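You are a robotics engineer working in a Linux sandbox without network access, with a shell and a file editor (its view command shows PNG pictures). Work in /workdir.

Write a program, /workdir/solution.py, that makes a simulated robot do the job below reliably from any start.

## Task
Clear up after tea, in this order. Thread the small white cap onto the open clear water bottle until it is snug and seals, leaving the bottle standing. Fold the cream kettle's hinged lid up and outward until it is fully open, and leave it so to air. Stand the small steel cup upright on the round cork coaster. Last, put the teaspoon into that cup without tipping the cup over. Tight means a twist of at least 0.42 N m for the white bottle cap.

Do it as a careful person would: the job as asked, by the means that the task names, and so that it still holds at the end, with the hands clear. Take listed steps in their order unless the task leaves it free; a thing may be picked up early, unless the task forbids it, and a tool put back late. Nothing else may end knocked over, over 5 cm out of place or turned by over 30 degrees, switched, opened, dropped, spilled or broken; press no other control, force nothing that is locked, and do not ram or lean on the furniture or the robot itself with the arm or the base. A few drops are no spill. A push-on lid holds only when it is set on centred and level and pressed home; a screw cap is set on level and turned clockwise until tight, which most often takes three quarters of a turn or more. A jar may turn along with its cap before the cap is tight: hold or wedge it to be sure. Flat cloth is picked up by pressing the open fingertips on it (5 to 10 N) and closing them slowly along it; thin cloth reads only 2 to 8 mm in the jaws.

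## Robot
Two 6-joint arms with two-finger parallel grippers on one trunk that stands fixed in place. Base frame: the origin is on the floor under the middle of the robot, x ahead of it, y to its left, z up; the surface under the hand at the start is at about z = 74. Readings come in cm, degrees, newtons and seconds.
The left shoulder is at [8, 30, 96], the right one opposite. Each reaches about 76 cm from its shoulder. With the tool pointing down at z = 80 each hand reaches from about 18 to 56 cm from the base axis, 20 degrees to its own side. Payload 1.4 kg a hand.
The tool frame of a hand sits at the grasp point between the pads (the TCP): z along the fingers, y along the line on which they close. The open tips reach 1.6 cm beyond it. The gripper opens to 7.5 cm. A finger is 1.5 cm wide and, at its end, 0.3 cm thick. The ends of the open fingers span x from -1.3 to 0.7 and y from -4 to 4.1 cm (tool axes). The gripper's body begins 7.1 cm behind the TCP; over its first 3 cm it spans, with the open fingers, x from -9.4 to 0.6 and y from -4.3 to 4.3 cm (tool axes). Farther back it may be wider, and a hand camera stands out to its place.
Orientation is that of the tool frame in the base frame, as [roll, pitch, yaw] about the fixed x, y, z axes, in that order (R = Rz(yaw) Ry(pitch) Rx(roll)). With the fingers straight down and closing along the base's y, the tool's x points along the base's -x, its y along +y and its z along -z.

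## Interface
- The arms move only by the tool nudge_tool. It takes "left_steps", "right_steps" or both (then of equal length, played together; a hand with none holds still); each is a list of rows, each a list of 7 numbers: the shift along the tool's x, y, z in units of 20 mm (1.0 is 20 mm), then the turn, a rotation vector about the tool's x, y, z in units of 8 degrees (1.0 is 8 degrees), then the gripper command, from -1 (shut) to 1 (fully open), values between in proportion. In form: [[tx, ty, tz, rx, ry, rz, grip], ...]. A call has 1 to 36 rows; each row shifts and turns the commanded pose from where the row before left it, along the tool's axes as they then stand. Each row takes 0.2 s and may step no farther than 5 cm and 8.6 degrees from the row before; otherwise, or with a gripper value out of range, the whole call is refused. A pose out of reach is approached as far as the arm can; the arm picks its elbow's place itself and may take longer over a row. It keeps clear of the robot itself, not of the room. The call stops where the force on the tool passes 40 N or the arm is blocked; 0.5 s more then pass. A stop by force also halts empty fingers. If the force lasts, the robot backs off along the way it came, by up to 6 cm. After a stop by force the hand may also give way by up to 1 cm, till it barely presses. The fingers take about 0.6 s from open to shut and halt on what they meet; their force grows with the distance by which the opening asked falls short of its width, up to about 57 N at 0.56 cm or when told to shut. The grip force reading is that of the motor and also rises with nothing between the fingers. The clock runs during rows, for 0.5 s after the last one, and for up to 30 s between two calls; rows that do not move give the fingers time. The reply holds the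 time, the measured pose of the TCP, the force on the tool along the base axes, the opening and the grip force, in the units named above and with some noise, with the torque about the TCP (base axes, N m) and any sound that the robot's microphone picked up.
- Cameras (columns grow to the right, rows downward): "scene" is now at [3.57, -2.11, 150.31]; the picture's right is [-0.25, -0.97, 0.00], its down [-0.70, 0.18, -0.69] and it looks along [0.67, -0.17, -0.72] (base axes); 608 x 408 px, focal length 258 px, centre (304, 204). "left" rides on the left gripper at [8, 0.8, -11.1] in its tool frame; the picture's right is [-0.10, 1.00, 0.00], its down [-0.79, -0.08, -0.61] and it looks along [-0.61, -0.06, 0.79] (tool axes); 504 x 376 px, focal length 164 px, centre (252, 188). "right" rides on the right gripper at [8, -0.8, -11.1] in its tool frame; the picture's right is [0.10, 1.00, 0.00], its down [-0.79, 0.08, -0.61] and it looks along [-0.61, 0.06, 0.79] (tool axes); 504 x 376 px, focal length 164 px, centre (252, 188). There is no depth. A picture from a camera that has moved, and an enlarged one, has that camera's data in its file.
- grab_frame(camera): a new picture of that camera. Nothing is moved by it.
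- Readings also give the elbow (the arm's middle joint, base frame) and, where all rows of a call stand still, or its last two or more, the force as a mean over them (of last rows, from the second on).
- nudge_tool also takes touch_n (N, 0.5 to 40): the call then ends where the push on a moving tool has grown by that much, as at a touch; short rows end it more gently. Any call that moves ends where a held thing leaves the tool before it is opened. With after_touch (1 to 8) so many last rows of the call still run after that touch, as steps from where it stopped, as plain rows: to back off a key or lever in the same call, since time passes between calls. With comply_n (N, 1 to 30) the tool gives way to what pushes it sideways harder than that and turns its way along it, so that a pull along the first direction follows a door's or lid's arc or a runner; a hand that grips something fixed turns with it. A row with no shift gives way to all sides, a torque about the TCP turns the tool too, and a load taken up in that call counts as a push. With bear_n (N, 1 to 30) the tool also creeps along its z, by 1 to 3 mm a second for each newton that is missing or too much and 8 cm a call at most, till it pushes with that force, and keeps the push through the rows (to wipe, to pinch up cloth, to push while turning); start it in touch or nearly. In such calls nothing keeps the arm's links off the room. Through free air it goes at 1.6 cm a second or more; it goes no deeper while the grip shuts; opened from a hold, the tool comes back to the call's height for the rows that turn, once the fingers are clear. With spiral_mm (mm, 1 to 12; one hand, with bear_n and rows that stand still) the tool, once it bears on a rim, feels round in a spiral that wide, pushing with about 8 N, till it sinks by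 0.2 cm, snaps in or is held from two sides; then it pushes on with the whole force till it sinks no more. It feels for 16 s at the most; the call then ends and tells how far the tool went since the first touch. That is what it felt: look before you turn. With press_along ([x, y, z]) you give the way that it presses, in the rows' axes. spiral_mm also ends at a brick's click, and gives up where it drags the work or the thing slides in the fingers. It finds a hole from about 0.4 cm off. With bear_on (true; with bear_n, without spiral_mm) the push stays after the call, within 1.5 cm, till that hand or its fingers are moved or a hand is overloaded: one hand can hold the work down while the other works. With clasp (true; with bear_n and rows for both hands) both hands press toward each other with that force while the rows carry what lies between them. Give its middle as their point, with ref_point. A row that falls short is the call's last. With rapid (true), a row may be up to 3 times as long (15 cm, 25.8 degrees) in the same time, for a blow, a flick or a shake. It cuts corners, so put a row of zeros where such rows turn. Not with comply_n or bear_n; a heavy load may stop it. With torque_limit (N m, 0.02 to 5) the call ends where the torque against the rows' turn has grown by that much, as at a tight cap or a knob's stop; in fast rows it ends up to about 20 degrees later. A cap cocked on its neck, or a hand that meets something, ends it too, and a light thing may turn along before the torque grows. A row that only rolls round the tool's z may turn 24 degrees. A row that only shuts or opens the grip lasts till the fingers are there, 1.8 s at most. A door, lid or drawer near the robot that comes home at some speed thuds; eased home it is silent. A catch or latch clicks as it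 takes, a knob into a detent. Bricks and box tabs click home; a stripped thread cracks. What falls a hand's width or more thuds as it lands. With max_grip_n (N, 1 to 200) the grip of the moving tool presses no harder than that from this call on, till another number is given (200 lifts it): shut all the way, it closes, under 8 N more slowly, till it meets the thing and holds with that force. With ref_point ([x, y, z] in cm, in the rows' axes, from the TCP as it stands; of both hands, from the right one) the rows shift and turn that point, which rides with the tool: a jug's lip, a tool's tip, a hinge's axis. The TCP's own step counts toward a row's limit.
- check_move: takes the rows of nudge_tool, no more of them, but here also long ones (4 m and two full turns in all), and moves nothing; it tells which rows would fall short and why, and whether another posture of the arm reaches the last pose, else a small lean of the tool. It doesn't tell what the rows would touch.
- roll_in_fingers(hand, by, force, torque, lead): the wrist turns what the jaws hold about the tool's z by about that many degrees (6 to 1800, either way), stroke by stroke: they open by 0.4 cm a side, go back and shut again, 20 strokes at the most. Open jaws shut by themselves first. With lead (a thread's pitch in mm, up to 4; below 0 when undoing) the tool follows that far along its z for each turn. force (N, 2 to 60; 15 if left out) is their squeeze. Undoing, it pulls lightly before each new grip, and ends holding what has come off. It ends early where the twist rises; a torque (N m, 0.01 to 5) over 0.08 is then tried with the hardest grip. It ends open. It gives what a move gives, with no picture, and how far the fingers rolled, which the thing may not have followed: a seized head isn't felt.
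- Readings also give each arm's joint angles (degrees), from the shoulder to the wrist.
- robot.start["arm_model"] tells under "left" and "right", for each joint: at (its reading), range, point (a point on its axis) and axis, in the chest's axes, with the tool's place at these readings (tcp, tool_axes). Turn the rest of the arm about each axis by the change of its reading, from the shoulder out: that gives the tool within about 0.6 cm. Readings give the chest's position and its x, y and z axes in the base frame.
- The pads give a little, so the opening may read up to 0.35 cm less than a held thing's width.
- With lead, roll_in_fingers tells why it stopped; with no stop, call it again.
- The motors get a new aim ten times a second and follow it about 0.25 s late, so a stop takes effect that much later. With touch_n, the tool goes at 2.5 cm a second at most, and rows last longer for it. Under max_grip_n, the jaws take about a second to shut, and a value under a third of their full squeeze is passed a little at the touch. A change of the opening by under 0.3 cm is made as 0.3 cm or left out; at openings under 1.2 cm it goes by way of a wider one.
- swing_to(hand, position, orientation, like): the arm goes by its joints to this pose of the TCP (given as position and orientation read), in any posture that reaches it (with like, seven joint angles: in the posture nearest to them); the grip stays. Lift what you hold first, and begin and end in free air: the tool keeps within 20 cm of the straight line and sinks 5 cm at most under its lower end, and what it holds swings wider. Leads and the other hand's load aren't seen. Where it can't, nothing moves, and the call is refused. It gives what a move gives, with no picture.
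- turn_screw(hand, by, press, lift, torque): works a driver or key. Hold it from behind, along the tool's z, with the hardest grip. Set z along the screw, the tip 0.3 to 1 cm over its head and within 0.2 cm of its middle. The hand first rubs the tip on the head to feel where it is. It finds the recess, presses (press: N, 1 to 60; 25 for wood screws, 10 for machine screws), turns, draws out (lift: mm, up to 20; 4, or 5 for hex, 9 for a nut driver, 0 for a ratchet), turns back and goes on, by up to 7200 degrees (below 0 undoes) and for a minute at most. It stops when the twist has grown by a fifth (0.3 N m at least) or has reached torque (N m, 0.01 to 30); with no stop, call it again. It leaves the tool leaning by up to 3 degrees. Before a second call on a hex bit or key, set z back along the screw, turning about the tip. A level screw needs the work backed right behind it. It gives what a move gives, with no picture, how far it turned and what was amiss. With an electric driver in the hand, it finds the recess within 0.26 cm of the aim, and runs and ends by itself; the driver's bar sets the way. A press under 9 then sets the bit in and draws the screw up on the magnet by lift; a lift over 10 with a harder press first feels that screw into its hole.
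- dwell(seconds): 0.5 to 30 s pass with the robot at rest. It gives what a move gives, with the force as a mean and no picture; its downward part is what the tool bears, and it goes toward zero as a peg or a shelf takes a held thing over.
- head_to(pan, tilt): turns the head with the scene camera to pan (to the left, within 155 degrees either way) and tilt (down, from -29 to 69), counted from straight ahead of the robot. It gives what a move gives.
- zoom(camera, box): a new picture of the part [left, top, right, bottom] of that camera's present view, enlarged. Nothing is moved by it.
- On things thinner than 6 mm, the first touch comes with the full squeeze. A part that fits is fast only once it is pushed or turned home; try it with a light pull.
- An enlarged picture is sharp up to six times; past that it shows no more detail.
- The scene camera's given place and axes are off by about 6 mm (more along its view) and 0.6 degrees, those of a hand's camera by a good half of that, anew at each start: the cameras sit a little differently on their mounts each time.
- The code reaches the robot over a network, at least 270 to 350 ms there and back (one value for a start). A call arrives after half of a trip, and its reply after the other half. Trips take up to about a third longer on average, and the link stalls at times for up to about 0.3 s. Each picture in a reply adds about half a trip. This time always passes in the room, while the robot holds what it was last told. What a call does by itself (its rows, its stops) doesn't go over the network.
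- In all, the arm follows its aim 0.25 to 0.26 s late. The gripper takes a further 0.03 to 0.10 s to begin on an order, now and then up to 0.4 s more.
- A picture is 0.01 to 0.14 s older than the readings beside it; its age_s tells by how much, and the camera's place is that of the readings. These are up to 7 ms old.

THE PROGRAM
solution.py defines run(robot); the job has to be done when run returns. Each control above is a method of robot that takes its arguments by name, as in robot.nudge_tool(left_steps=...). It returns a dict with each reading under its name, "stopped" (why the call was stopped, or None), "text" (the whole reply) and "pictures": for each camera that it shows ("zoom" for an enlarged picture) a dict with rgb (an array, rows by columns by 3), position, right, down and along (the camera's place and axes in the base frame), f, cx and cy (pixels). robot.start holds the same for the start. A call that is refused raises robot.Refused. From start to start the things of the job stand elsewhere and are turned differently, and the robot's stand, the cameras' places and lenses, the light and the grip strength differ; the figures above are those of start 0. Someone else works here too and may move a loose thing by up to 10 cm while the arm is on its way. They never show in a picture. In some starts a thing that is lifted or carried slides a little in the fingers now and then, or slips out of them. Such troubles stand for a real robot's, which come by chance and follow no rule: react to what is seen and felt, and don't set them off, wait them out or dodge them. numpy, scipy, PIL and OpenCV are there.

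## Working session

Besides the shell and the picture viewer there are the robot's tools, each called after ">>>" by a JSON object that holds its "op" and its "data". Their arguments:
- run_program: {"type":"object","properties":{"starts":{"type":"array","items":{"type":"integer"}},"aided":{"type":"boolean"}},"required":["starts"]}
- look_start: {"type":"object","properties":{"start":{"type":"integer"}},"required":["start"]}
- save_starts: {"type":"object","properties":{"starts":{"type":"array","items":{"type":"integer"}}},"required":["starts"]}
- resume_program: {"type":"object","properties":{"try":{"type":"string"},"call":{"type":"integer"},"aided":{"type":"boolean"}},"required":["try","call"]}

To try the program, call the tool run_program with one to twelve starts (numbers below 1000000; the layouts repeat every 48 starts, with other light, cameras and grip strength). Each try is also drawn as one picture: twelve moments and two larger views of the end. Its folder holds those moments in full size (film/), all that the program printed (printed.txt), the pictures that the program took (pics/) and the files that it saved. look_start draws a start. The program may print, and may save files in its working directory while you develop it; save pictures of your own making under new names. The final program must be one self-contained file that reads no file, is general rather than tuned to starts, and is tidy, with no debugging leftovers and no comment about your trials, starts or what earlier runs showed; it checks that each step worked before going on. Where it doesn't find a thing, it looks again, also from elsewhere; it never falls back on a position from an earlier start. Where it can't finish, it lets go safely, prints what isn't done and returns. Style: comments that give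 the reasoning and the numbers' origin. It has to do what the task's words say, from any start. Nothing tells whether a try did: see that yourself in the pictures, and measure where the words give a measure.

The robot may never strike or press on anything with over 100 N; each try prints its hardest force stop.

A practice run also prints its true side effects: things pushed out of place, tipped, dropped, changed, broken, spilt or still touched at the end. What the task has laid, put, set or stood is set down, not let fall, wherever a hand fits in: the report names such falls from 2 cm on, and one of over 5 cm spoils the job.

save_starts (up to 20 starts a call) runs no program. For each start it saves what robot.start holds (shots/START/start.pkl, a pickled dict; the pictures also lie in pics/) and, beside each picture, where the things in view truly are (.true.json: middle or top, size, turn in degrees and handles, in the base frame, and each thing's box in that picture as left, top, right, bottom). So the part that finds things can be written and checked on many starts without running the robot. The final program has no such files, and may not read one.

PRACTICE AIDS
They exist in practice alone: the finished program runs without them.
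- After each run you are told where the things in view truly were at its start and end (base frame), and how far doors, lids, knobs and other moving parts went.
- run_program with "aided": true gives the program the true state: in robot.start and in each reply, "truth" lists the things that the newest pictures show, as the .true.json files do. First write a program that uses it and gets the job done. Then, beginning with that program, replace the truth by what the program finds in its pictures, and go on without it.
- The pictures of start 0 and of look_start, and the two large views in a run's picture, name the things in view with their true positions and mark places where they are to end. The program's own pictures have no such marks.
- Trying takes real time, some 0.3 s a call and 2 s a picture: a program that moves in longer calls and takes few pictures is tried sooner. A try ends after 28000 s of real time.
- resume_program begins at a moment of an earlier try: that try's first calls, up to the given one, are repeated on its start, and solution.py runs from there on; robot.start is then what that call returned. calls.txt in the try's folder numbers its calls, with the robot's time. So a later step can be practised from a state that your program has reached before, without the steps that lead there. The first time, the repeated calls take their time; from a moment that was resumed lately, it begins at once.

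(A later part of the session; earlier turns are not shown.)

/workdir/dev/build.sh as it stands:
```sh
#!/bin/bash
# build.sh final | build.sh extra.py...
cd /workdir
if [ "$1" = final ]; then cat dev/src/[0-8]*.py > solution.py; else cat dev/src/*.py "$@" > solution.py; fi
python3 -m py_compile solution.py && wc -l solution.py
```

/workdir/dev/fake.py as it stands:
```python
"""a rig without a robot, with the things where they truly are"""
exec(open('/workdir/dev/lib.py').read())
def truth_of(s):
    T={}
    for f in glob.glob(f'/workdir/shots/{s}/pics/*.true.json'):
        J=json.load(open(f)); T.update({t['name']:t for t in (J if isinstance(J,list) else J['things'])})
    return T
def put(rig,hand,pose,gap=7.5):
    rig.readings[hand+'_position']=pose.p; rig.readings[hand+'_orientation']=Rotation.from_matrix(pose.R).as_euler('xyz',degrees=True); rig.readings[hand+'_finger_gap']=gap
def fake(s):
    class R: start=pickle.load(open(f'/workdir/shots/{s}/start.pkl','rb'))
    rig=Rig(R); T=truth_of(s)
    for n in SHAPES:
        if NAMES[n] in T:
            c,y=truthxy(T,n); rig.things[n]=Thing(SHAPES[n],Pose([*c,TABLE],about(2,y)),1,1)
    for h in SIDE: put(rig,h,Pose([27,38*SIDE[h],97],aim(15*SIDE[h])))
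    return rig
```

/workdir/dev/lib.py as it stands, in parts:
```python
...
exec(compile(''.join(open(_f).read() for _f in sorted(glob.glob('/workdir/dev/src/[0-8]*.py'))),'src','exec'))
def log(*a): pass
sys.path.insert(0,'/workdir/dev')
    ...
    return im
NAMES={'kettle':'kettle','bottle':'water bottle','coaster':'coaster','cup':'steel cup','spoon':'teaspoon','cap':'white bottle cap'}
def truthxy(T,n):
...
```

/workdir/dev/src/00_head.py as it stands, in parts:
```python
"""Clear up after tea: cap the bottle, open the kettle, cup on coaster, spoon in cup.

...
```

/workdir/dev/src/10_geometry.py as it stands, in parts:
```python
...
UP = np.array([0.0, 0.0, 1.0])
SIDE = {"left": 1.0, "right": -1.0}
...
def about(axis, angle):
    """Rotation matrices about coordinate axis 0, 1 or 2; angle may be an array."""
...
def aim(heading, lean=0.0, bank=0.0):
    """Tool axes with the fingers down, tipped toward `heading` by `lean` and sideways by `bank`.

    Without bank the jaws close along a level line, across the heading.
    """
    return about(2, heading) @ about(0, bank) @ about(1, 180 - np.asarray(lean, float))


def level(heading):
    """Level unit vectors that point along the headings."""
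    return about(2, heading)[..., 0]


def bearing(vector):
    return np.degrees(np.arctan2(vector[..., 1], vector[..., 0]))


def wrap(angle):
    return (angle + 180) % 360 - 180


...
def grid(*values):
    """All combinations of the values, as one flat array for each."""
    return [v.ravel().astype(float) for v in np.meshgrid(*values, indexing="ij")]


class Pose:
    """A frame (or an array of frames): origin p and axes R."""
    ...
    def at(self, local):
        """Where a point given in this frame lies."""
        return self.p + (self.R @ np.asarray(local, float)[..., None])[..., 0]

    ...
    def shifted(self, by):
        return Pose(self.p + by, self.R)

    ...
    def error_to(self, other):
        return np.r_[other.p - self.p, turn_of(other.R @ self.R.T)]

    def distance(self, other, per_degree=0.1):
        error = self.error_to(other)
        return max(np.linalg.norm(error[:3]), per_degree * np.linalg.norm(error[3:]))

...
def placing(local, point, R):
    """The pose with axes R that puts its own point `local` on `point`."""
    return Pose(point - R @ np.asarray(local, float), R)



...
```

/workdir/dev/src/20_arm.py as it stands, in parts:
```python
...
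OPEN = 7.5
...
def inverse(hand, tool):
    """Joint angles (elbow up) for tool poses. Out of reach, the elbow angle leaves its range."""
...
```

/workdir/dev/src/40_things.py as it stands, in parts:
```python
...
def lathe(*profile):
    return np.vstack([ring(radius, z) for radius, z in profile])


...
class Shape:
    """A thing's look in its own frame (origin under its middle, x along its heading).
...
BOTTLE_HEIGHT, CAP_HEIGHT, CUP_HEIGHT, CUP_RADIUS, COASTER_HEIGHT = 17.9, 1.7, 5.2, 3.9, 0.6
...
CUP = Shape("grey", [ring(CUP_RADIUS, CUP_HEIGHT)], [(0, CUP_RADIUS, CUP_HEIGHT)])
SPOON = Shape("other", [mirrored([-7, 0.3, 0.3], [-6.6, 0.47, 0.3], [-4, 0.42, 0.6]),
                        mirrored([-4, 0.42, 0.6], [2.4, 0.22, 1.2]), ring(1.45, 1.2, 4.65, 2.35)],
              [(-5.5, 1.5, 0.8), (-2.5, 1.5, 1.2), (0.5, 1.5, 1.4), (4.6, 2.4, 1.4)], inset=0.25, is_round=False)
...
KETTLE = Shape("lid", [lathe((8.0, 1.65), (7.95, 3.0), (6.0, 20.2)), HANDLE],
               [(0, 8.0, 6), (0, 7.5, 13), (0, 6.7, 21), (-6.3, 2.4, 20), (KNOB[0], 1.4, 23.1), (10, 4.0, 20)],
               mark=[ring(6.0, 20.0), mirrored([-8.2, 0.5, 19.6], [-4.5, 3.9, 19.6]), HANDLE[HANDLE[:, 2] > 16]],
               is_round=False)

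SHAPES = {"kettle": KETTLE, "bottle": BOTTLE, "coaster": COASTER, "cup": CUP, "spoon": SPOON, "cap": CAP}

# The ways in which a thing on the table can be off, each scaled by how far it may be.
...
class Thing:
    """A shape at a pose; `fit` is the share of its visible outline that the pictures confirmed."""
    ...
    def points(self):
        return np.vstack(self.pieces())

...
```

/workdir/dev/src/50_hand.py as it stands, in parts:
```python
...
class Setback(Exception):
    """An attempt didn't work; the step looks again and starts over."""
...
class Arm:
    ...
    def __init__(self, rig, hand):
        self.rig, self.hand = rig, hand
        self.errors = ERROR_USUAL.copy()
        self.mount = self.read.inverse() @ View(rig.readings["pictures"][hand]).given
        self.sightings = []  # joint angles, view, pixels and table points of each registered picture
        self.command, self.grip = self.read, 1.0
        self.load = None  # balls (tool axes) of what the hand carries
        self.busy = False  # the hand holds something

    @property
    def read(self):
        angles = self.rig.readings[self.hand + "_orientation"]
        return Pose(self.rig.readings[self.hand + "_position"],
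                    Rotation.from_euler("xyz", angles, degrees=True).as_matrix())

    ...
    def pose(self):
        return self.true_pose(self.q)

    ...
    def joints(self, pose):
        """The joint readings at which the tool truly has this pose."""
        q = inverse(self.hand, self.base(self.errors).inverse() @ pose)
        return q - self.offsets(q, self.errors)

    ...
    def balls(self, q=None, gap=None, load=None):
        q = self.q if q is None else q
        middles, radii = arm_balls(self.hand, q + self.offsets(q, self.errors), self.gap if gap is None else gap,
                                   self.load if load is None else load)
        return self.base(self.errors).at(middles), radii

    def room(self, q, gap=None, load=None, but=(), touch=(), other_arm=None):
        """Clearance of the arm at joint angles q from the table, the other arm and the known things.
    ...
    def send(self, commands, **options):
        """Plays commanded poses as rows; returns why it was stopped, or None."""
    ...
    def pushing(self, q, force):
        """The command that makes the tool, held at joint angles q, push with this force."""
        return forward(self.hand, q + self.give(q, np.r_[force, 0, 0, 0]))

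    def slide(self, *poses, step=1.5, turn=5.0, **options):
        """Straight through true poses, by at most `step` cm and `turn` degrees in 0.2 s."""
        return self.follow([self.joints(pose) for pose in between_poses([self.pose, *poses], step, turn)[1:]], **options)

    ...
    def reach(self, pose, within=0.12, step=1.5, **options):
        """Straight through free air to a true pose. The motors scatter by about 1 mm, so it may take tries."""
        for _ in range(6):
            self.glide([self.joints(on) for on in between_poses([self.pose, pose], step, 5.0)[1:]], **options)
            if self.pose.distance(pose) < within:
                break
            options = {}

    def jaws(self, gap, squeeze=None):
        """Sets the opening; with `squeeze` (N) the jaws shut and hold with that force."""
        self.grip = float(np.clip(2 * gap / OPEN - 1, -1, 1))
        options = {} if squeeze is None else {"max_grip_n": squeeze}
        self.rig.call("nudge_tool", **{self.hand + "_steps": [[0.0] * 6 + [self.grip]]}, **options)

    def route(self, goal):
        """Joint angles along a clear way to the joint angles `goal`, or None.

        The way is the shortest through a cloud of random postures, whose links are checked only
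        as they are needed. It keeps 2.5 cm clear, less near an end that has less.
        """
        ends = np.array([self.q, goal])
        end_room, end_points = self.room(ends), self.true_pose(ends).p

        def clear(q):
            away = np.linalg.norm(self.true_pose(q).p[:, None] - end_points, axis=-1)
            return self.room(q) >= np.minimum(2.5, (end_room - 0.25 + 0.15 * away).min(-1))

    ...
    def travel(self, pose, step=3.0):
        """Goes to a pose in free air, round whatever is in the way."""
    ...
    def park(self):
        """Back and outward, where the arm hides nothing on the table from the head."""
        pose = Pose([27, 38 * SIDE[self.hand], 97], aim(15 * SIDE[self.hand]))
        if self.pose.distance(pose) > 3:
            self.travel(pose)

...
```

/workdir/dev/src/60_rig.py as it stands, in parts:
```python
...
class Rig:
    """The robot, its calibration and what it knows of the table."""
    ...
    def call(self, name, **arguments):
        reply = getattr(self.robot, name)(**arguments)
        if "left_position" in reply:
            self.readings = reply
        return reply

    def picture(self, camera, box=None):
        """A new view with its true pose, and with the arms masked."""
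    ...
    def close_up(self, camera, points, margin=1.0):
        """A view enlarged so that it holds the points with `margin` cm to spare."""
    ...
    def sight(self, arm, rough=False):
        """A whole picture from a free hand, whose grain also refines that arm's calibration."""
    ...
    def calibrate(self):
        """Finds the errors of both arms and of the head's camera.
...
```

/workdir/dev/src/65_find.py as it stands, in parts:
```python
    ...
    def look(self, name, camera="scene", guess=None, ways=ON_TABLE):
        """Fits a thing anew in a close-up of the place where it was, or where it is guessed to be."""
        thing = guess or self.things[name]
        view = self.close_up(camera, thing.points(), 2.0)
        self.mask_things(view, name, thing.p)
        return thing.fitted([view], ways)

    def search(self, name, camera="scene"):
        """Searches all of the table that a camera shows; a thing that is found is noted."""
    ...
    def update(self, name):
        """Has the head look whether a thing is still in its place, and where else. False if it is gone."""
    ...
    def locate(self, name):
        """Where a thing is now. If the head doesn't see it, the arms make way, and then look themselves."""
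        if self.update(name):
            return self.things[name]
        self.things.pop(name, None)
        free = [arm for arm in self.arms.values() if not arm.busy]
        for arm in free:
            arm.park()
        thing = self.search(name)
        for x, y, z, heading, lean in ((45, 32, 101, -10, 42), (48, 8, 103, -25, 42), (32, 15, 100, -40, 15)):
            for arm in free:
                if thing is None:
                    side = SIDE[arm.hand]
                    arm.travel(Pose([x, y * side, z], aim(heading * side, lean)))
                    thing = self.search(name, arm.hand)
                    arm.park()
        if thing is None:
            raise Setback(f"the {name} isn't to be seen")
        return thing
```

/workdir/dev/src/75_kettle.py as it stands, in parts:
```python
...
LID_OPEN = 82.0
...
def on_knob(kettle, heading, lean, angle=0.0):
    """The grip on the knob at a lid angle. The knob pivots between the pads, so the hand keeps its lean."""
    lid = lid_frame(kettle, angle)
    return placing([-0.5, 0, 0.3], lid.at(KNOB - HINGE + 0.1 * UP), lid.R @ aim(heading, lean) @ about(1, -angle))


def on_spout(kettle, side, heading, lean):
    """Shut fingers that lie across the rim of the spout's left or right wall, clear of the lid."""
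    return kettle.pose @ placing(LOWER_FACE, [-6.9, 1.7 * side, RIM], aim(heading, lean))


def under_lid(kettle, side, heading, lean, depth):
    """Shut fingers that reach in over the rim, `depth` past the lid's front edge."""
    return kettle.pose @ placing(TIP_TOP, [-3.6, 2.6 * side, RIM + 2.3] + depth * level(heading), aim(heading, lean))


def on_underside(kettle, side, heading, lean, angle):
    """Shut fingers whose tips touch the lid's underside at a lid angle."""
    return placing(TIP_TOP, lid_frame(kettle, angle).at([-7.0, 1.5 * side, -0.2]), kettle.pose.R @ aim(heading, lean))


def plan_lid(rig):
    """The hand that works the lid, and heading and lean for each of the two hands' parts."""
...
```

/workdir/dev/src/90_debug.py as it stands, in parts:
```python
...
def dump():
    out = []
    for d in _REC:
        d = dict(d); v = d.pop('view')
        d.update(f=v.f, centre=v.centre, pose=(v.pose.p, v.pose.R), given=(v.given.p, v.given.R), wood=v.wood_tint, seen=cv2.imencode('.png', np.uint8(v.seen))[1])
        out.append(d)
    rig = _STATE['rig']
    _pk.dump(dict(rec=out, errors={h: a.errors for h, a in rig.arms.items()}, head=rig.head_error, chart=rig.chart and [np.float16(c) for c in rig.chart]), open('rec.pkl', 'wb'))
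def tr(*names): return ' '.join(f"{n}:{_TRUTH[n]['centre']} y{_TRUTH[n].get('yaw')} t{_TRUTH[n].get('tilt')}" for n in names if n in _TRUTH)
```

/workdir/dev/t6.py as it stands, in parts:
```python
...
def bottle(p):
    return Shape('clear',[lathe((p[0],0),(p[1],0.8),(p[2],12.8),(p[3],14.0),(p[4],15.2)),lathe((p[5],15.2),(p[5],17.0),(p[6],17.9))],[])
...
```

View /workdir/start0/pics/000_scene.png

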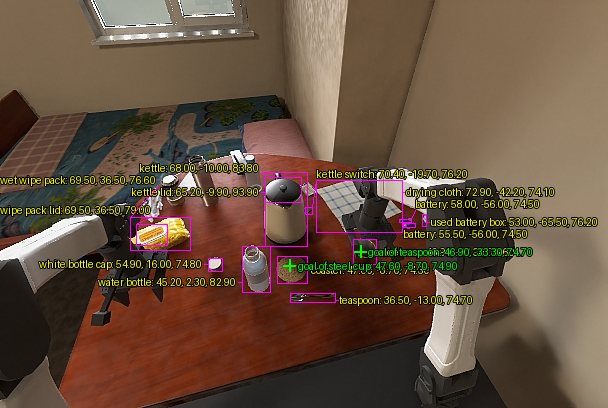

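```bash
cd /workdir && python3 - <<'EOF'
import re
p='dev/src/50_hand.py'; s=open(p).read()
s=s.replace('''        self.load = None  # balls (tool axes) of what the hand carries
        self.busy = False  # the hand holds something
''','''        self.engaged = False  # the fingers are on or round something
        self.load = None  # balls (tool axes) of what the hand carries
        self.taken_at = None  # the pose in which it picked that up
''')
s=s.replace('''    def route(self, goal):''','''    def withdraw(self, gap=None):
        """Opens to `gap`, if it is given, and backs off along the fingers till they are clear."""
        if gap is not None:
            self.slide(self.pose)  # takes the strain out of the joints, which would else fling the thing
            self.jaws(gap)
        self.engaged, self.load = False, None
        self.slide(self.pose.shifted(-7 * self.pose.R[:, 2]), step=1.0)

    def route(self, goal):''')
open(p,'w').write(s)
p='dev/src/60_rig.py'; s=open(p).read()
s=s.replace('''        reply = getattr(self.robot, name)(**arguments)
''','''        try:
            reply = getattr(self.robot, name)(**arguments)
        except self.robot.Refused as refusal:
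            raise Setback(f"the robot refused {name}: {refusal}") from refusal
''')
open(p,'w').write(s)
p='dev/src/65_find.py'; s=open(p).read()
s=s.replace("if not arm.busy]","if not arm.engaged]")
s=s.rstrip('\n')+'''

    def survey(self):
        """Brings the places of all known things up to date, as far as the head sees them."""
        for name in list(self.things):
            self.update(name)

    def clear_hands(self):
        """Puts back what a hand carries, lets go of what it holds, and parks both arms."""
        for arm in self.arms.values():
            if arm.load is not None:
                arm.travel(arm.taken_at.shifted(3 * UP))
                arm.slide(arm.taken_at, step=0.5)
            if arm.engaged:
                arm.withdraw(min(arm.gap + 2, OPEN))
        for arm in self.arms.values():
            arm.park()
'''
open(p,'w').write(s)
EOF
cat > dev/src/68_carry.py <<'EOF'


# ---------------------------------------------------------------------------- taking and carrying

TIP = np.array([-0.3, 0.0, 1.1])  # the middle of the pads' last centimetre, in tool axes


def best_of(margin, cost, what, least=0.3):
    """The candidate with the best trade of margin (up to 2 cm) against cost."""
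    score = np.where(margin > least, np.minimum(margin, 2.0) - cost, -np.inf)
    if not np.isfinite(score.max()):
        raise Setback(f"no safe way to {what}")
    return score.argmax()


def pinch(point, heading, lean, bank=0.0):
    """The pose whose fingers straddle `point` and reach down to its height, no lower."""
    angle = np.radians(lean)
    above = 0.5 * np.cos(angle) + 1.0 * np.abs(np.sin(angle))  # from TIP to the ends' lowest corner
    return placing(TIP, point + np.asarray(above)[..., None] * UP, aim(heading, lean, bank))


def look_again(rig, arm, name, camera):
    """The move (as a pose) that a thing has made since it was last seen. More than a nudge calls for a new plan."""
    before = rig.things[name]
    if camera != "scene":
        rig.sight(arm)
    now = rig.look(name, camera)
    log("again", name, camera, before.p, now.p, now.fit, now.shown, tr(NAMES[name]))
    if not now.is_there or before.pose.distance(now.pose, per_degree=0.15) > 1.5:
        rig.search(name) or rig.search(name, arm.hand)
        raise Setback(f"the {name} isn't where it was")
    rig.things[name] = now
    return now.pose @ before.pose.inverse()


def take(rig, arm, name, grip, gap, squeeze):
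    """Picks a thing up from above, after a last look from close by. Returns its pose in the tool's frame."""
    arm.jaws(gap)
    arm.travel(grip.shifted(6 * UP))
    grip = look_again(rig, arm, name, arm.hand) @ grip
    arm.reach(grip.shifted(2.6 * UP), within=0.2)
    arm.engaged = True
    arm.reach(grip, step=0.6)
    arm.jaws(0, squeeze)
    thing = rig.things.pop(name)
    held = arm.pose.inverse() @ thing.pose
    arm.taken_at = arm.pose
    arm.load = np.array([[*held.at([x, 0, height / 2]), radius] for x, radius, height in thing.shape.posts])
    arm.slide(arm.pose.shifted(3 * UP), step=0.8)
    return in_hand(rig, arm, name, held)


def in_hand(rig, arm, name, held):
    """Sees whether a thing is still in the fingers, and how it has slid or swung between the pads."""
    tool = arm.pose
    guess = Thing(SHAPES[name], tool @ held)
    x, y, z = tool.R.T
    swing = np.r_[np.radians(np.cross(y, guess.p - tool.at(TIP))), y]
    ways = np.array([0.5 * np.r_[x, 0, 0, 0], 0.15 * np.r_[y, 0, 0, 0], 0.3 * np.r_[z, 0, 0, 0], 5 * swing])
    now = rig.look(name, arm.hand, guess, ways)
    new = tool.inverse() @ now.pose
    log("in hand", name, arm.gap, now.fit, now.shown, held.error_to(new), guess.p, tr(NAMES[name]))
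    rig.close_up("scene", guess.points(), 3)
    return held
EOF
cat > dev/src/70_bottle.py <<'EOF'


# ---------------------------------------------------------------------------- step 1: the cap

CAP_LEANS = np.arange(0, 56, 5.0)
CAP_GAP = 5.6  # the jaws' opening when they pass round the cap
CAP_TWIST = 0.62  # N m: the 0.42 that are asked, and 0.2 for the joints' friction in the reading


def plan_sweeps(rig, holder=None):
    """For each of CAP_LEANS, the first and last heading of the left hand's widest sweep round the neck."""
    headings = np.arange(120, -150, -5.0)
    lean, heading = grid(CAP_LEANS, headings)
    poses = pinch(rig.things["bottle"].p + (BOTTLE_HEIGHT - 1.4) * UP, heading, lean)
    margins = [rig.arms["left"].margin(poses.shifted(up * UP), gap=CAP_GAP, but=["bottle", "cap"], other_arm=holder)
               for up in (0, 3.5)]
    sweeps = np.zeros((len(CAP_LEANS), 2))
    for k, free in enumerate((np.minimum(*margins) > 0.5).reshape(len(CAP_LEANS), -1)):
        runs = np.flatnonzero(np.diff(np.r_[0, free, 0])).reshape(-1, 2)
        if len(runs):
            first, end = runs[np.diff(runs).argmax()]
            spare = max(0, end - first - 25) // 2  # 120 degrees are enough
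            sweeps[k] = headings[first + spare], headings[end - 1 - spare]
    return sweeps


def plan_cap_grips(rig, holder=None):
    """Grips on the cap, their margins and costs, and their leans with the sweeps that go with them.

    The lean stays till the cap is on, to keep it level.
    """
    heading, lean = grid(range(-120, 121, 10), CAP_LEANS)
    first, last = np.resize(plan_sweeps(rig, holder), (len(lean), 2)).T
    grips = pinch(rig.things["cap"].p + 0.2 * UP, heading, lean)
    margin = np.minimum(*(rig.arms["left"].margin(grips.shifted(up * UP), gap=6.5, but=["cap"], touch=["table"],
                                                  other_arm=holder) for up in (0, 6)))
    cost = 0.015 * lean + 100 / np.maximum(first - last, 1) + 0.002 * np.abs(heading)
    return grips, margin * (first - last >= 25), cost, np.column_stack([lean, first, last])


def plan_hold(rig):
    """The right hand's grip on the bottle that leaves the left one the most room.

    The hand lies nearly level: steeper, its body would meet the bottle. Its camera then hangs
    below it, which keeps the grip high, just under the bottle's shoulder.
    """
    arm = rig.arms["right"]
    heading, lean, spare = grid(range(-10, 130, 8), (79, 85, 91), (1.0, 1.8))
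    height = 10.7 * np.sin(np.radians(lean)) - 11.9 * np.cos(np.radians(lean)) + spare
    grips = placing([-0.3, 0, 0.7], rig.things["bottle"].p + height[:, None] * UP, aim(heading, lean))
    margin = np.minimum.reduce([arm.margin(grips.shifted(-back * level(heading)), gap=OPEN, but=but)
                                for back, but in ((0, ["bottle"]), (3.5, ["bottle"]), (7, []))])
    cost = np.full(len(margin), np.inf)
    for k in np.flatnonzero(margin > 0.3):
        _, cap_margin, cap_cost, _ = plan_cap_grips(rig, arm.balls(arm.joints(grips[k]), gap=6.7))
        cost[k] = np.where(cap_margin > 0.3, cap_cost - np.minimum(cap_margin, 2), np.inf).min()
    k = best_of(np.minimum(margin, 1.2), cost, "hold the bottle")
    log("hold", heading[k], lean[k], height[k].round(1), margin[k].round(2), cost[k].round(2))
    return grips[k], level(heading[k])


def hold_bottle(rig):
    """Takes the bottle by its body where it stands, so that it can't turn with the cap."""
    arm = rig.arms["right"]
    grip, ahead = plan_hold(rig)
    arm.jaws(OPEN)
    arm.travel(grip.shifted(-7 * ahead))
    grip = grip.shifted(look_again(rig, arm, "bottle", "scene").at(grip.p) - grip.p)
    arm.engaged = True
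    arm.reach(grip.shifted(-3.5 * ahead))
    arm.reach(grip, step=0.6, within=0.2)
    arm.jaws(0, squeeze=40)
    if arm.gap < 6.2:
        raise Setback("the bottle isn't between the fingers")
    look_again(rig, arm, "bottle", "scene")


def screw_on(rig, held, lean, first, last):
    """Turns the cap clockwise in strokes, with a light push, till it resists. Returns how far it went."""
    arm, middle = rig.arms["left"], rig.things["bottle"].p.copy()
    total = 0.0

    def sweep(start, end, step):
        return [placing(held.p, middle, aim(heading, lean))
                for heading in np.linspace(start, end, int(abs(end - start) / step) + 2)[1:]]

    while total < 900:
        middle[2] = arm.pose.at(held.p)[2] - 0.1
        stopped = arm.slide(*sweep(first, last, 3), turn=8, push=[0, 0, -3, 0, 0, 0], torque_limit=CAP_TWIST)
        reached = first - wrap(first - bearing(arm.pose.R[:, 1]) + 90)
        total += first - reached
        log("stroke", total, stopped, arm.pose.at(held.p) - rig.things["bottle"].p, arm.gap)
        if stopped:
            return total
        middle[2] = arm.pose.at(held.p)[2]
        arm.slide(arm.pose)
        arm.jaws(CAP_GAP)
        back = sweep(reached, first, 6)
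        arm.slide(*back, turn=8)
        arm.reach(back[-1])
        arm.jaws(0, squeeze=45)
    raise Setback("the cap turns without getting tight")


def cap_bottle(rig):
    arm = rig.arms["left"]
    for name in ("bottle", "cap"):
        rig.locate(name)
    hold_bottle(rig)
    rig.locate("cap")
    grips, margin, cost, sweeps = plan_cap_grips(rig)
    k = best_of(margin, cost, "take the cap")
    lean, first, last = sweeps[k]
    log("cap", sweeps[k], margin[k], cost[k])
    held = take(rig, arm, "cap", grips[k], gap=6.5, squeeze=45)
    mouth = rig.things["bottle"].p + BOTTLE_HEIGHT * UP
    arm.travel(placing(held.p, mouth + 3 * UP, aim(first, lean)))
    held = in_hand(rig, arm, "cap", held)
    if arm.gap < 3:
        arm.load = None
        raise Setback("the cap has slipped out")
    arm.reach(placing(held.p, mouth + 0.5 * UP, aim(first, lean)), within=0.1)
    arm.slide(placing(held.p, mouth - 1.5 * UP, aim(first, lean)), step=0.3)
    arm.load = None
    in_hand(rig, arm, "cap", held)
    turn = screw_on(rig, held, lean, first, last)
    in_hand(rig, arm, "cap", held)
    arm.withdraw(6.5)
    rig.arms["right"].withdraw(OPEN)
    rig.clear_hands()
    rig.close_up("scene", rig.things["bottle"].points(), 2)
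EOF
python3 - <<'EOF'
p='/workdir/dev/src/75_kettle.py'; s=open(p).read()
s=s.replace("1.5 * side, -0.2])","1.5 * side, -1.05])")
s+='''

def tug_lid(arm, helper, knob, spout):
    """Frees the lid from its catch, which may take more than the kettle weighs: the helper holds the kettle down.

    The arm is a soft spring out here, and a steady pull would fling it up when the catch gives.
    So it tugs, a little harder each time, and falls back to 3 N. True if the lid came up.
    """
    q, helper_q = arm.joints(knob), helper.joints(spout)
    height, press = arm.pose.p[2], 0.0

    def press_with(force):
        steps = int(abs(force - press) / 1.5) + 2
        helper.send([helper.pushing(helper_q, -f * UP) for f in np.linspace(press, force, steps)[1:]])
        return force

    for pull in np.arange(6, 33, 2.0):
        press = press_with(0.8 * pull)
        tug = np.r_[np.linspace(3, pull, 5)[1:], np.linspace(pull, 3, 4)[1:]]
        stopped = arm.send([arm.pushing(q, f * UP) for f in tug], rapid=True)
        log("tug", pull, arm.pose.p[2] - height, arm.gap, stopped)
        if stopped or arm.gap < 1.5:
            raise Setback("the knob slipped from the fingers")
        if arm.pose.p[2] > height + 1.5:
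            break
    press_with(0.0)
    helper.slide(spout.shifted(0.8 * UP))
    return arm.pose.p[2] > height + 1.5


def open_kettle(rig):
    """One hand lifts the lid by its knob, the other props it, and the first pushes it up from below.

    The hand can't follow the knob all the way: it ends up behind the lid, out of reach.
    """
    kettle = rig.locate("kettle")
    arm, helper, knob, press, prop, push = plan_lid(rig)
    side = SIDE[arm.hand]
    grip = on_knob(kettle, *knob)
    arm.jaws(5.0)
    arm.travel(grip.shifted(UP - 4 * grip.R[:, 2]))
    look_again(rig, arm, "kettle", "scene")
    rig.picture(arm.hand)
    grip, spout = on_knob(kettle, *knob), on_spout(kettle, -side, *press)
    arm.engaged = True
    arm.reach(grip, step=0.6, within=0.25)
    arm.jaws(0, squeeze=200)
    if not 1.7 < arm.gap < 2.8:
        raise Setback("the knob isn't between the fingers")
    helper.jaws(0)
    helper.travel(spout.shifted(1.5 * UP - 4 * spout.R[:, 2]))
    helper.engaged = True
    helper.reach(spout.shifted(0.6 * UP), step=0.6, within=0.25)
    if not tug_lid(arm, helper, grip, spout):
        raise Setback("the kettle's lid doesn't give")
    arm.slide(*[on_knob(kettle, *knob, angle) for angle in (20, 24, 28)], step=0.6)
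    helper.reach(under_lid(kettle, -side, *prop, -2.5), within=0.3)
    helper.slide(under_lid(kettle, -side, *prop, 2), step=0.6)
    arm.withdraw(5.0)
    arm.jaws(0)
    arm.reach(under_lid(kettle, side, *push, -3.5), within=0.3)
    arm.engaged = True
    arm.slide(under_lid(kettle, side, *push, 2), step=0.6)
    helper.withdraw()
    arm.slide(*[on_underside(kettle, side, *push, angle) for angle in np.linspace(40, LID_OPEN + 5, 12)], step=0.6)
    arm.withdraw()
    rig.things["kettle"] = Thing(OPEN_KETTLE, kettle.pose)
    rig.clear_hands()
    rig.close_up("scene", kettle.pose.at(lathe((8, 0), (7, 31))), 1)
'''
open(p,'w').write(s)
p='/workdir/dev/src/40_things.py'; s=open(p).read()
s=s.replace('''
SHAPES = {''','''OPEN_KETTLE = Shape("lid", KETTLE.pieces, KETTLE.posts + [(6.0, 6.0, 31.5)], KETTLE.mark, is_round=False)

SHAPES = {''')
open(p,'w').write(s)
EOF
cat > dev/src/80_cup.py <<'EOF'


# ---------------------------------------------------------------------------- step 3: the cup

WALL_RADIUS, WALL_FLARE = 3.55, 5.0  # of the cup's wall, 2 cm under its rim


def on_wall(place, heading, lean, side):
    """The grip on the left or right wall of a cup that stands at `place`; the jaws don't span the whole cup."""
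    point = place + WALL_RADIUS * np.asarray(side)[..., None] * level(heading + 90) + (CUP_HEIGHT - 2.2) * UP
    return pinch(point, heading, lean, -side * WALL_FLARE)


def plan_cup(rig):
    """The arm and its grip on the cup, and the turn to give the cup on its way to the coaster."""
    cup, goal = rig.things["cup"].p, rig.things["coaster"].p + COASTER_HEIGHT * UP
    heading, lean, side, turn = grid(range(-120, 121, 15), range(0, 46, 5), (-1, 1), range(-90, 91, 15))
    grips, ends = on_wall(cup, heading, lean, side), on_wall(goal, heading + turn, lean, side)
    arms = list(rig.arms.values())
    margin = np.array([np.min([arm.margin(poses.shifted(up * UP), gap=3.0, but=["cup"])
                               for poses in (grips, ends) for up in (0, 6)], 0) for arm in arms])
    cost = 0.03 * lean + 0.003 * (np.abs(turn) + np.abs(heading))
    which, k = np.unravel_index(best_of(margin, cost, "take the cup"), margin.shape)
    log("cup plan", arms[which].hand, heading[k], lean[k], side[k], turn[k], margin[which, k])
    return arms[which], grips[k], turn[k]


def stand_cup(rig):
    cup, coaster = rig.locate("cup"), rig.locate("coaster")
    arm, grip, turn = plan_cup(rig)
    held = take(rig, arm, "cup", grip, gap=3.0, squeeze=25)
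    goal = Pose(coaster.p + COASTER_HEIGHT * UP, about(2, turn) @ cup.pose.R)
    arm.travel((goal @ held.inverse()).shifted(3 * UP))
    held = in_hand(rig, arm, "cup", held)
    rig.look("coaster")
    rig.look("coaster", arm.hand)
    end = goal @ held.inverse()
    arm.reach(end.shifted(1.0 * UP), within=0.15)
    arm.slide(end.shifted(-0.2 * UP), step=0.3)
    in_hand(rig, arm, "cup", held)
    arm.withdraw(3.0)
    rig.things["cup"] = Thing(CUP, goal)
    rig.clear_hands()
    now = rig.look("cup")
    log("cup stands", now.p - goal.p, now.fit, now.shown, tr("steel cup", "coaster"))
    rig.things["cup"] = now


# ---------------------------------------------------------------------------- step 4: the spoon

SPOON_GRIP, SPOON_TIP = np.array([-3.2, 0, 0.1]), np.array([7.0, 0, 1.2])
SPOON_SLOPE = 44.0  # a little steeper than it comes to rest, from the bottom's corner over the rim


def in_cup(cup, heading):
    """The spoon in the cup, bowl first, half a centimetre short of resting there."""
    return placing(SPOON_TIP, cup.p + 2.2 * level(heading) + 0.8 * UP, about(2, heading) @ about(1, SPOON_SLOPE))


def plan_spoon(rig):
    """The arm and its grip across the spoon's handle, and the heading that the spoon gets in the cup."""
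    spoon, cup = rig.things["spoon"], rig.things["cup"]
    about_face, lean, heading = grid((0, 180), range(-40, 46, 5), range(-180, 180, 15))
    on_handle = pinch(SPOON_GRIP, about_face, lean)
    grips, ends = spoon.pose @ on_handle, in_cup(cup, heading) @ on_handle
    arms = list(rig.arms.values())
    margin = np.array([np.min([arm.margin(poses.shifted(up * UP), gap=3.0, but=["spoon"], touch=["table", touched])
                               for poses, touched in ((grips, "coaster"), (ends, "cup")) for up in (0, 6)], 0)
                       for arm in arms])
    cost = np.array([0.03 * np.abs(lean) + 0.003 * np.abs(arm.joints(grips) - arm.joints(ends)).max(-1) for arm in arms])
    which, k = np.unravel_index(best_of(margin, cost, "take the spoon"), margin.shape)
    log("spoon plan", arms[which].hand, about_face[k], lean[k], heading[k], margin[which, k])
    return arms[which], grips[k], heading[k]


def put_spoon(rig):
    rig.locate("spoon")
    cup = rig.locate("cup")
    arm, grip, heading = plan_spoon(rig)
    held = take(rig, arm, "spoon", grip, gap=3.0, squeeze=25)
    goal = in_cup(cup, heading)
    entry = goal.shifted(-1.5 * level(heading) + 2 * UP)
    arm.travel((entry @ held.inverse()).shifted(5 * UP))
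    held = in_hand(rig, arm, "spoon", held)
    rig.look("cup")
    rig.look("cup", arm.hand)
    arm.reach(entry @ held.inverse(), step=0.8, within=0.2)
    arm.slide(goal @ held.inverse(), step=0.3)
    in_hand(rig, arm, "spoon", held)
    arm.withdraw(2.5)
    rig.clear_hands()
    rig.look("spoon", guess=Thing(SPOON, goal))
    log("spoon in", goal.p, tr("teaspoon", "steel cup"))
EOF
cat > dev/src/85_run.py <<'EOF'


# ---------------------------------------------------------------------------- the job

STEPS = (("screw the cap onto the bottle", cap_bottle), ("open the kettle's lid", open_kettle),
         ("stand the cup on the coaster", stand_cup), ("put the spoon into the cup", put_spoon))


def attempt(rig, step, tries=4):
    """Does a step. After a setback it looks what has changed, clears the hands and starts the step over."""
    for tries_left in reversed(range(tries)):
        try:
            return step(rig)
        except Setback as setback:
            print(f"Setback: {setback}.")
            log("SETBACK", setback)
            rig.survey()
            rig.clear_hands()
            if not tries_left:
                raise


def run(robot):
    rig = Rig(robot)
    to_do = list(STEPS)
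    try:
        rig.calibrate()
        for name in SHAPES:
            rig.locate(name)
        while to_do:
            log("STEP", to_do[0][0])
            rig.survey()
            attempt(rig, to_do[0][1])
            to_do.pop(0)
    except Setback as setback:
        print(f"Stopped, as {setback}. Not done: {'; '.join(what for what, _ in to_do)}.")
EOF
cat >> dev/src/90_debug.py <<'EOF'
NAMES={'kettle':'kettle','bottle':'water bottle','coaster':'coaster','cup':'steel cup','spoon':'teaspoon','cap':'white bottle cap'}
_run = run
def run(robot):
    try: _run(robot)
    finally: dump()
EOF
sed -i 's/^def log(\*a): pass/def log(*a): pass\ndef tr(*a): return ""/' dev/lib.py
cat > dev/t13.py <<'EOF'
exec(open('/workdir/dev/fake.py').read())
def log(*a): print(*[round(float(x),1) if isinstance(x,float) else x for x in a[1:]],end=' | ')
for s in range(36):
    rig=fake(s); print(s,end=': '); t=time.time()
    rig.things.pop('cap'); rig.things['kettle'].shape=OPEN_KETTLE
    try:
        plan_cup(rig)
        rig.things['cup']=Thing(CUP,Pose(rig.things['coaster'].p+0.6*UP,np.eye(3)))
        plan_spoon(rig)
    except Setback as e: print(e,end='')
    print(round(time.time()-t,1))
EOF
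python3 dev/t13.py
```

```text
0: right -60.0 0.0 -1.0 0.0 1.9 | left 180.0 20.0 -180.0 2.3 | 1.4
1: right -45.0 0.0 -1.0 0.0 2.9 | right 180.0 0.0 -90.0 3.1 | 1.4
2: right -15.0 0.0 -1.0 0.0 2.6 | right 0.0 0.0 120.0 2.6 | 1.4
3: right -30.0 0.0 -1.0 0.0 2.9 | right 180.0 0.0 150.0 2.9 | 1.3
4: left 15.0 0.0 1.0 60.0 2.3 | left 180.0 -5.0 75.0 1.9 | 1.4
5: right 0.0 0.0 1.0 45.0 2.2 | left 180.0 0.0 90.0 2.5 | 1.3
6: right -45.0 0.0 -1.0 0.0 2.6 | left 180.0 5.0 90.0 3.2 | 1.3
7: right 45.0 0.0 1.0 75.0 2.9 | right 180.0 0.0 -90.0 1.1 | 1.4
8: right -30.0 0.0 -1.0 0.0 2.4 | left 180.0 0.0 90.0 2.5 | 1.4
9: right 0.0 0.0 1.0 15.0 2.9 | left 180.0 0.0 90.0 3.0 | 1.3
10: right 0.0 0.0 1.0 75.0 2.9 | left 180.0 0.0 90.0 1.7 | 1.4
11: right 0.0 0.0 1.0 30.0 2.9 | left 180.0 0.0 90.0 3.1 | 1.4
12: right -75.0 0.0 -1.0 0.0 2.6 | right 180.0 0.0 -105.0 2.8 | 1.4
13: right -15.0 20.0 -1.0 0.0 2.0 | right 180.0 0.0 -120.0 1.6 | 1.4
14: right -30.0 0.0 -1.0 0.0 2.7 | right 0.0 5.0 150.0 2.2 | 1.4
15: right 30.0 0.0 1.0 0.0 2.9 | right 0.0 0.0 -60.0 2.6 | 1.4
16: right -60.0 0.0 -1.0 0.0 2.1 | right 180.0 0.0 -105.0 3.1 | 1.4
17: right -30.0 0.0 -1.0 0.0 2.0 | right 0.0 0.0 120.0 2.6 | 1.4
18: right -45.0 0.0 -1.0 0.0 2.9 | right 180.0 0.0 150.0 3.1 | 1.4
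19: right 0.0 0.0 1.0 75.0 2.9 | right 180.0 0.0 -90.0 1.2 | 1.3
20: right -45.0 0.0 -1.0 0.0 2.9 | right 180.0 0.0 135.0 2.0 | 1.3
21: right -60.0 0.0 -1.0 15.0 2.9 | right 180.0 0.0 -105.0 2.2 | 1.2
22: right -30.0 0.0 -1.0 0.0 2.9 | right 180.0 0.0 -105.0 2.7 | 1.3
23: right -45.0 0.0 -1.0 0.0 2.4 | right 0.0 0.0 135.0 2.6 | 1.3
24: right -60.0 0.0 -1.0 0.0 2.4 | left 180.0 0.0 165.0 3.1 | 1.3
25: right -60.0 0.0 -1.0 0.0 2.4 | right 180.0 0.0 120.0 2.1 | 1.3
26: right 0.0 15.0 -1.0 0.0 2.4 | right 180.0 5.0 -105.0 2.9 | 1.3
27: right -15.0 0.0 -1.0 0.0 2.4 | left 180.0 0.0 135.0 3.1 | 1.3
28: right 0.0 0.0 1.0 45.0 2.9 | right 180.0 15.0 -105.0 2.1 | 1.3
29: right 60.0 0.0 1.0 30.0 2.5 | right 180.0 -5.0 -75.0 2.3 | 1.4
30: right 0.0 0.0 -1.0 0.0 2.9 | right 180.0 0.0 -105.0 2.8 | 1.4
31: right -30.0 0.0 -1.0 0.0 2.6 | right 0.0 0.0 120.0 2.3 | 1.3
32: right -60.0 0.0 -1.0 0.0 2.9 | right 180.0 25.0 -90.0 2.0 | 1.4
33: right -75.0 0.0 -1.0 0.0 2.0 | left 180.0 0.0 105.0 2.0 | 1.5
34: right -60.0 0.0 -1.0 0.0 2.3 | left 180.0 0.0 105.0 2.7 | 1.4
35: right -15.0 0.0 -1.0 0.0 1.9 | left 180.0 0.0 90.0 3.1 | 1.3
```

```bash
cd /workdir && dev/build.sh
```

```text
1495 solution.py
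```

>>> {"op": "run_program", "data": {"starts": [0,1,3], "aided": true}}

```text
start 0: the program ran to its end; ended at 458 s after 267 calls; force stops 0; side effects: none; picture: runs/023_start0/film.png
truly, at the start (base frame, cm): water bottle middle [45.2, 2.3, 82.9], turned 82.0 degrees; kettle lid middle [65.2, -9.9, 93.9], turned to -0.0 degrees (shut 0.0, open 82.0); steel cup middle [46.9, -33.3, 76.6], turned 36.0 degrees; coaster middle [47.6, -8.7, 74.3], turned 169.0 degrees; teaspoon middle [36.5, -13.0, 74.7], turned 81.0 degrees; white bottle cap middle [54.9, 16.0, 74.8], turned -180.0 degrees; wipe pack lid middle [69.5, 36.5, 79.0], turned to -0.0 degrees (shut 0.0, open 150.0); wet wipe pack middle [69.5, 36.5, 76.6], turned 112.0 degrees; battery middle [55.5, -56.0, 74.5], turned 90.0 degrees; battery middle [58.0, -56.0, 74.5], turned -100.0 degrees; kettle switch middle [70.4, -19.7, 76.2], turned to -0.0 degrees (shut 0.0, open 14.0); kettle middle [68.0, -10.0, 83.8], turned 0.0 degrees; drying cloth middle [72.9, -42.2, 74.1], its own corners [[83.5, -26.3, 74.2], [57.9, -31.3, 74.5], [62.7, -57.2, 74.1], [88.2, -52.1, 74.3]], 100% lying open; used battery box middle [53.0, -65.5, 76.2], turned -180.0 degrees
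truly, at the end (base frame, cm): water bottle middle [45.2, 2.4, 82.9], turned 79.0 degrees; kettle lid middle [70.2, -10.1, 99.6], turned to 81.8 degrees (shut 0.0, open 82.0); steel cup middle [47.8, -9.0, 77.2], turned 29.0 degrees; coaster middle [47.6, -8.7, 74.3], turned 169.0 degrees; teaspoon middle [48.0, -6.1, 79.4], turned -93.0 degrees; white bottle cap middle [45.2, 2.4, 91.3], turned 33.0 degrees; battery middle [55.5, -56.0, 74.5], turned 90.0 degrees; battery middle [58.0, -56.0, 74.5], turned -100.0 degrees; used battery box middle [53.0, -65.5, 76.2], turned -180.0 degrees
truly, parts that move: kettle lid turns from 0 (shut) to 82 (open) degrees: -0 at the start, -0 to 82 on the way, 81.8 at the end; wipe pack lid turns from 0 (shut) to 150 (open) degrees: -0 at the start, -0 to -0 on the way, -0 at the end; kettle switch turns from 0 (shut) to 14 (open) degrees: -0 at the start, -0 to -0 on the way, 0 at the end

start 1: the program ran to its end; ended at 579 s after 352 calls; force stops 0; side effects: none; picture: runs/023_start1/film.png
truly, at the start (base frame, cm): water bottle middle [44.0, 25.1, 82.9], turned -85.0 degrees; kettle lid middle [64.3, 0.1, 93.9], turned to -0.0 degrees (shut 0.0, open 82.0); steel cup middle [52.7, -17.5, 76.6], turned -128.0 degrees; coaster middle [44.1, 5.0, 74.3], turned -13.0 degrees; teaspoon middle [29.6, -0.5, 74.7], turned -108.0 degrees; battery middle [55.5, -46.0, 74.5], turned 90.0 degrees; white bottle cap middle [54.0, 26.0, 74.8], turned -180.0 degrees; battery middle [58.0, -46.0, 74.5], turned -100.0 degrees; used battery box middle [53.0, -55.5, 76.2], turned -180.0 degrees; drying cloth middle [72.9, -32.2, 74.1], its own corners [[83.5, -16.3, 74.2], [57.9, -21.3, 74.5], [62.7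, -47.2, 74.1], [88.2, -42.1, 74.3]], 100% lying open; kettle switch middle [69.5, -9.7, 76.2], turned to -0.0 degrees (shut 0.0, open 14.0); kettle middle [67.1, 0.0, 83.8], turned 0.0 degrees; wipe pack lid middle [69.5, 46.5, 79.0], turned to -0.0 degrees (shut 0.0, open 150.0); wet wipe pack middle [69.5, 46.5, 76.6], turned 112.0 degrees
truly, at the end (base frame, cm): water bottle middle [44.7, 25.6, 82.9], turned -69.0 degrees; kettle lid middle [69.6, 0.4, 99.6], turned to 82.0 degrees (shut 0.0, open 82.0); steel cup middle [44.3, 4.7, 77.2], turned -142.0 degrees; coaster middle [44.1, 5.0, 74.3], turned -13.0 degrees; teaspoon middle [45.0, 7.5, 79.4], turned -108.0 degrees; white bottle cap middle [44.7, 25.6, 91.3], turned 106.0 degrees; battery middle [55.5, -46.0, 74.5], turned 90.0 degrees; used battery box middle [53.0, -55.5, 76.2], turned -180.0 degrees; battery middle [58.0, -46.0, 74.5], turned -100.0 degrees
truly, parts that move: kettle lid turns from 0 (shut) to 82 (open) degrees: -0 at the start, -0 to 82 on the way, 82 at the end; kettle switch turns from 0 (shut) to 14 (open) degrees: -0 at the start, -0 to -0 on the way, 0 at the end; wipe pack lid turns from 0 (shut) to 150 (open) degrees: -0 at the start, -0 to -0 on the way, -0 at the end
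Setback: the bottle isn't where it was.
Setback: the bottle isn't where it was.
Setback: the bottle isn't where it was.

start 3: the program crashed; ended at 361 s after 185 calls; force stops 0; side effects: none; picture: runs/023_start3/film.png
truly, at the start (base frame, cm): water bottle middle [41.3, 8.6, 82.9], turned 54.0 degrees; kettle lid middle [64.5, 8.1, 93.9], turned to -0.0 degrees (shut 0.0, open 82.0); steel cup middle [55.5, -23.4, 76.6], turned 111.0 degrees; coaster middle [51.3, -4.7, 74.3], turned 46.0 degrees; teaspoon middle [42.8, -16.1, 74.7], turned 101.0 degrees; white bottle cap middle [38.8, 19.2, 74.8], turned -135.0 degrees; wipe pack lid middle [37.5, 53.8, 79.0], turned to -0.0 degrees (shut 0.0, open 150.0); wet wipe pack middle [37.4, 53.7, 76.6], turned 157.0 degrees; steel flask middle [63.0, 52.9, 84.6], turned 105.0 degrees; kettle middle [66.5, 10.1, 83.8], turned 45.0 degrees; blue bottle cap middle [76.1, 32.2, 89.8], turned -135.0 degrees; frosted bottle middle [76.1, 32.2, 82.1], turned -135.0 degrees; white strainer collar middle [55.5, 64.5, 75.8], turned -135.0 degrees; crumpled wipe middle [48.7, 71.2, 74.8], its own corners [[51.7, 77.5, 74.5], [43.8, 73.5, 75.0], [44.7, 64.2, 74.9], [55.6, 76.0, 74.3]], 51% lying open
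truly, at the end (base frame, cm): water bottle middle [41.4, 8.9, 82.9], turned 51.0 degrees; kettle lid middle [64.5, 8.1, 93.9], turned to -0.0 degrees (shut 0.0, open 82.0); steel cup middle [55.5, -23.4, 76.6], turned 111.0 degrees; coaster middle [51.3, -4.7, 74.3], turned 46.0 degrees; teaspoon middle [42.8, -16.1, 74.7], turned 101.0 degrees; kettle middle [66.5, 10.1, 83.8], turned 45.0 degrees; white bottle cap middle [41.4, 8.9, 91.3], turned 165.0 degrees; kettle switch middle [75.0, 4.9, 76.2], turned to -0.0 degrees (shut 0.0, open 14.0); blue bottle cap middle [76.1, 32.2, 89.8], turned -135.0 degrees; frosted bottle middle [76.1, 32.2, 82.1], turned -135.0 degrees; toothpick tray middle [90.2, 21.6, 74.4], turned -115.0 degrees; drying cloth middle [95.5, 0.5, 74.1], its own corners [[91.8, 19.2, 74.2], [77.3, -2.4, 74.5], [98.9, -17.3, 74.1], [113.4, 4.3, 74.3]], 100% lying open
truly, parts that move: kettle lid turns from 0 (shut) to 82 (open) degrees: -0 at the start, -0 to -0 on the way, -0 at the end; wipe pack lid turns from 0 (shut) to 150 (open) degrees: -0 at the start, -0 to -0 on the way, -0 at the end; kettle switch turns from 0 (shut) to 14 (open) degrees: -0 at the start, -0 to -0 on the way, -0 at the end
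solution.py:518: RuntimeWarning: Mean of empty slice.
  core = view.project(spots + inner[:, 2].mean() * UP)
  ret = ret.dtype.type(ret / rcount)
Traceback (most recent call last):
  File "solution.py", line 1494, in run
    try: _run(robot)
         ~~~~^^^^^^^
  File "solution.py", line 1439, in run
    attempt(rig, to_do[0][1])
    ~~~~~~~^^^^^^^^^^^^^^^^^^
  File "solution.py", line 1419, in attempt
    return step(rig)
  File "solution.py", line 1286, in open_kettle
    look_again(rig, arm, "kettle", "scene")
    ~~~~~~~~~~^^^^^^^^^^^^^^^^^^^^^^^^^^^^^
  File "solution.py", line 1017, in look_again
    rig.search(name) or rig.search(name, arm.hand)
                        ~~~~~~~~~~^^^^^^^^^^^^^^^^
  File "solution.py", line 935, in search
    for guess in scan(view, SHAPES[name], spots):
                 ~~~~^^^^^^^^^^^^^^^^^^^^^^^^^^^
  File "solution.py", line 525, in scan
    seen = sample(view.seen, inside) * sample(view.seen, outside)
           ~~~~~~^^^^^^^^^^^^^^^^^^^
  File "solution.py", line 293, in sample
    values = cv2.remap(np.asarray(image, np.float32), rows, None, cv2.INTER_LINEAR)
cv2.error: OpenCV(4.12.0) /io/opencv/modules/imgproc/src/imgwarp.cpp:1703: error: (-215:Assertion failed) !_map1.empty() in function 'remap'
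```

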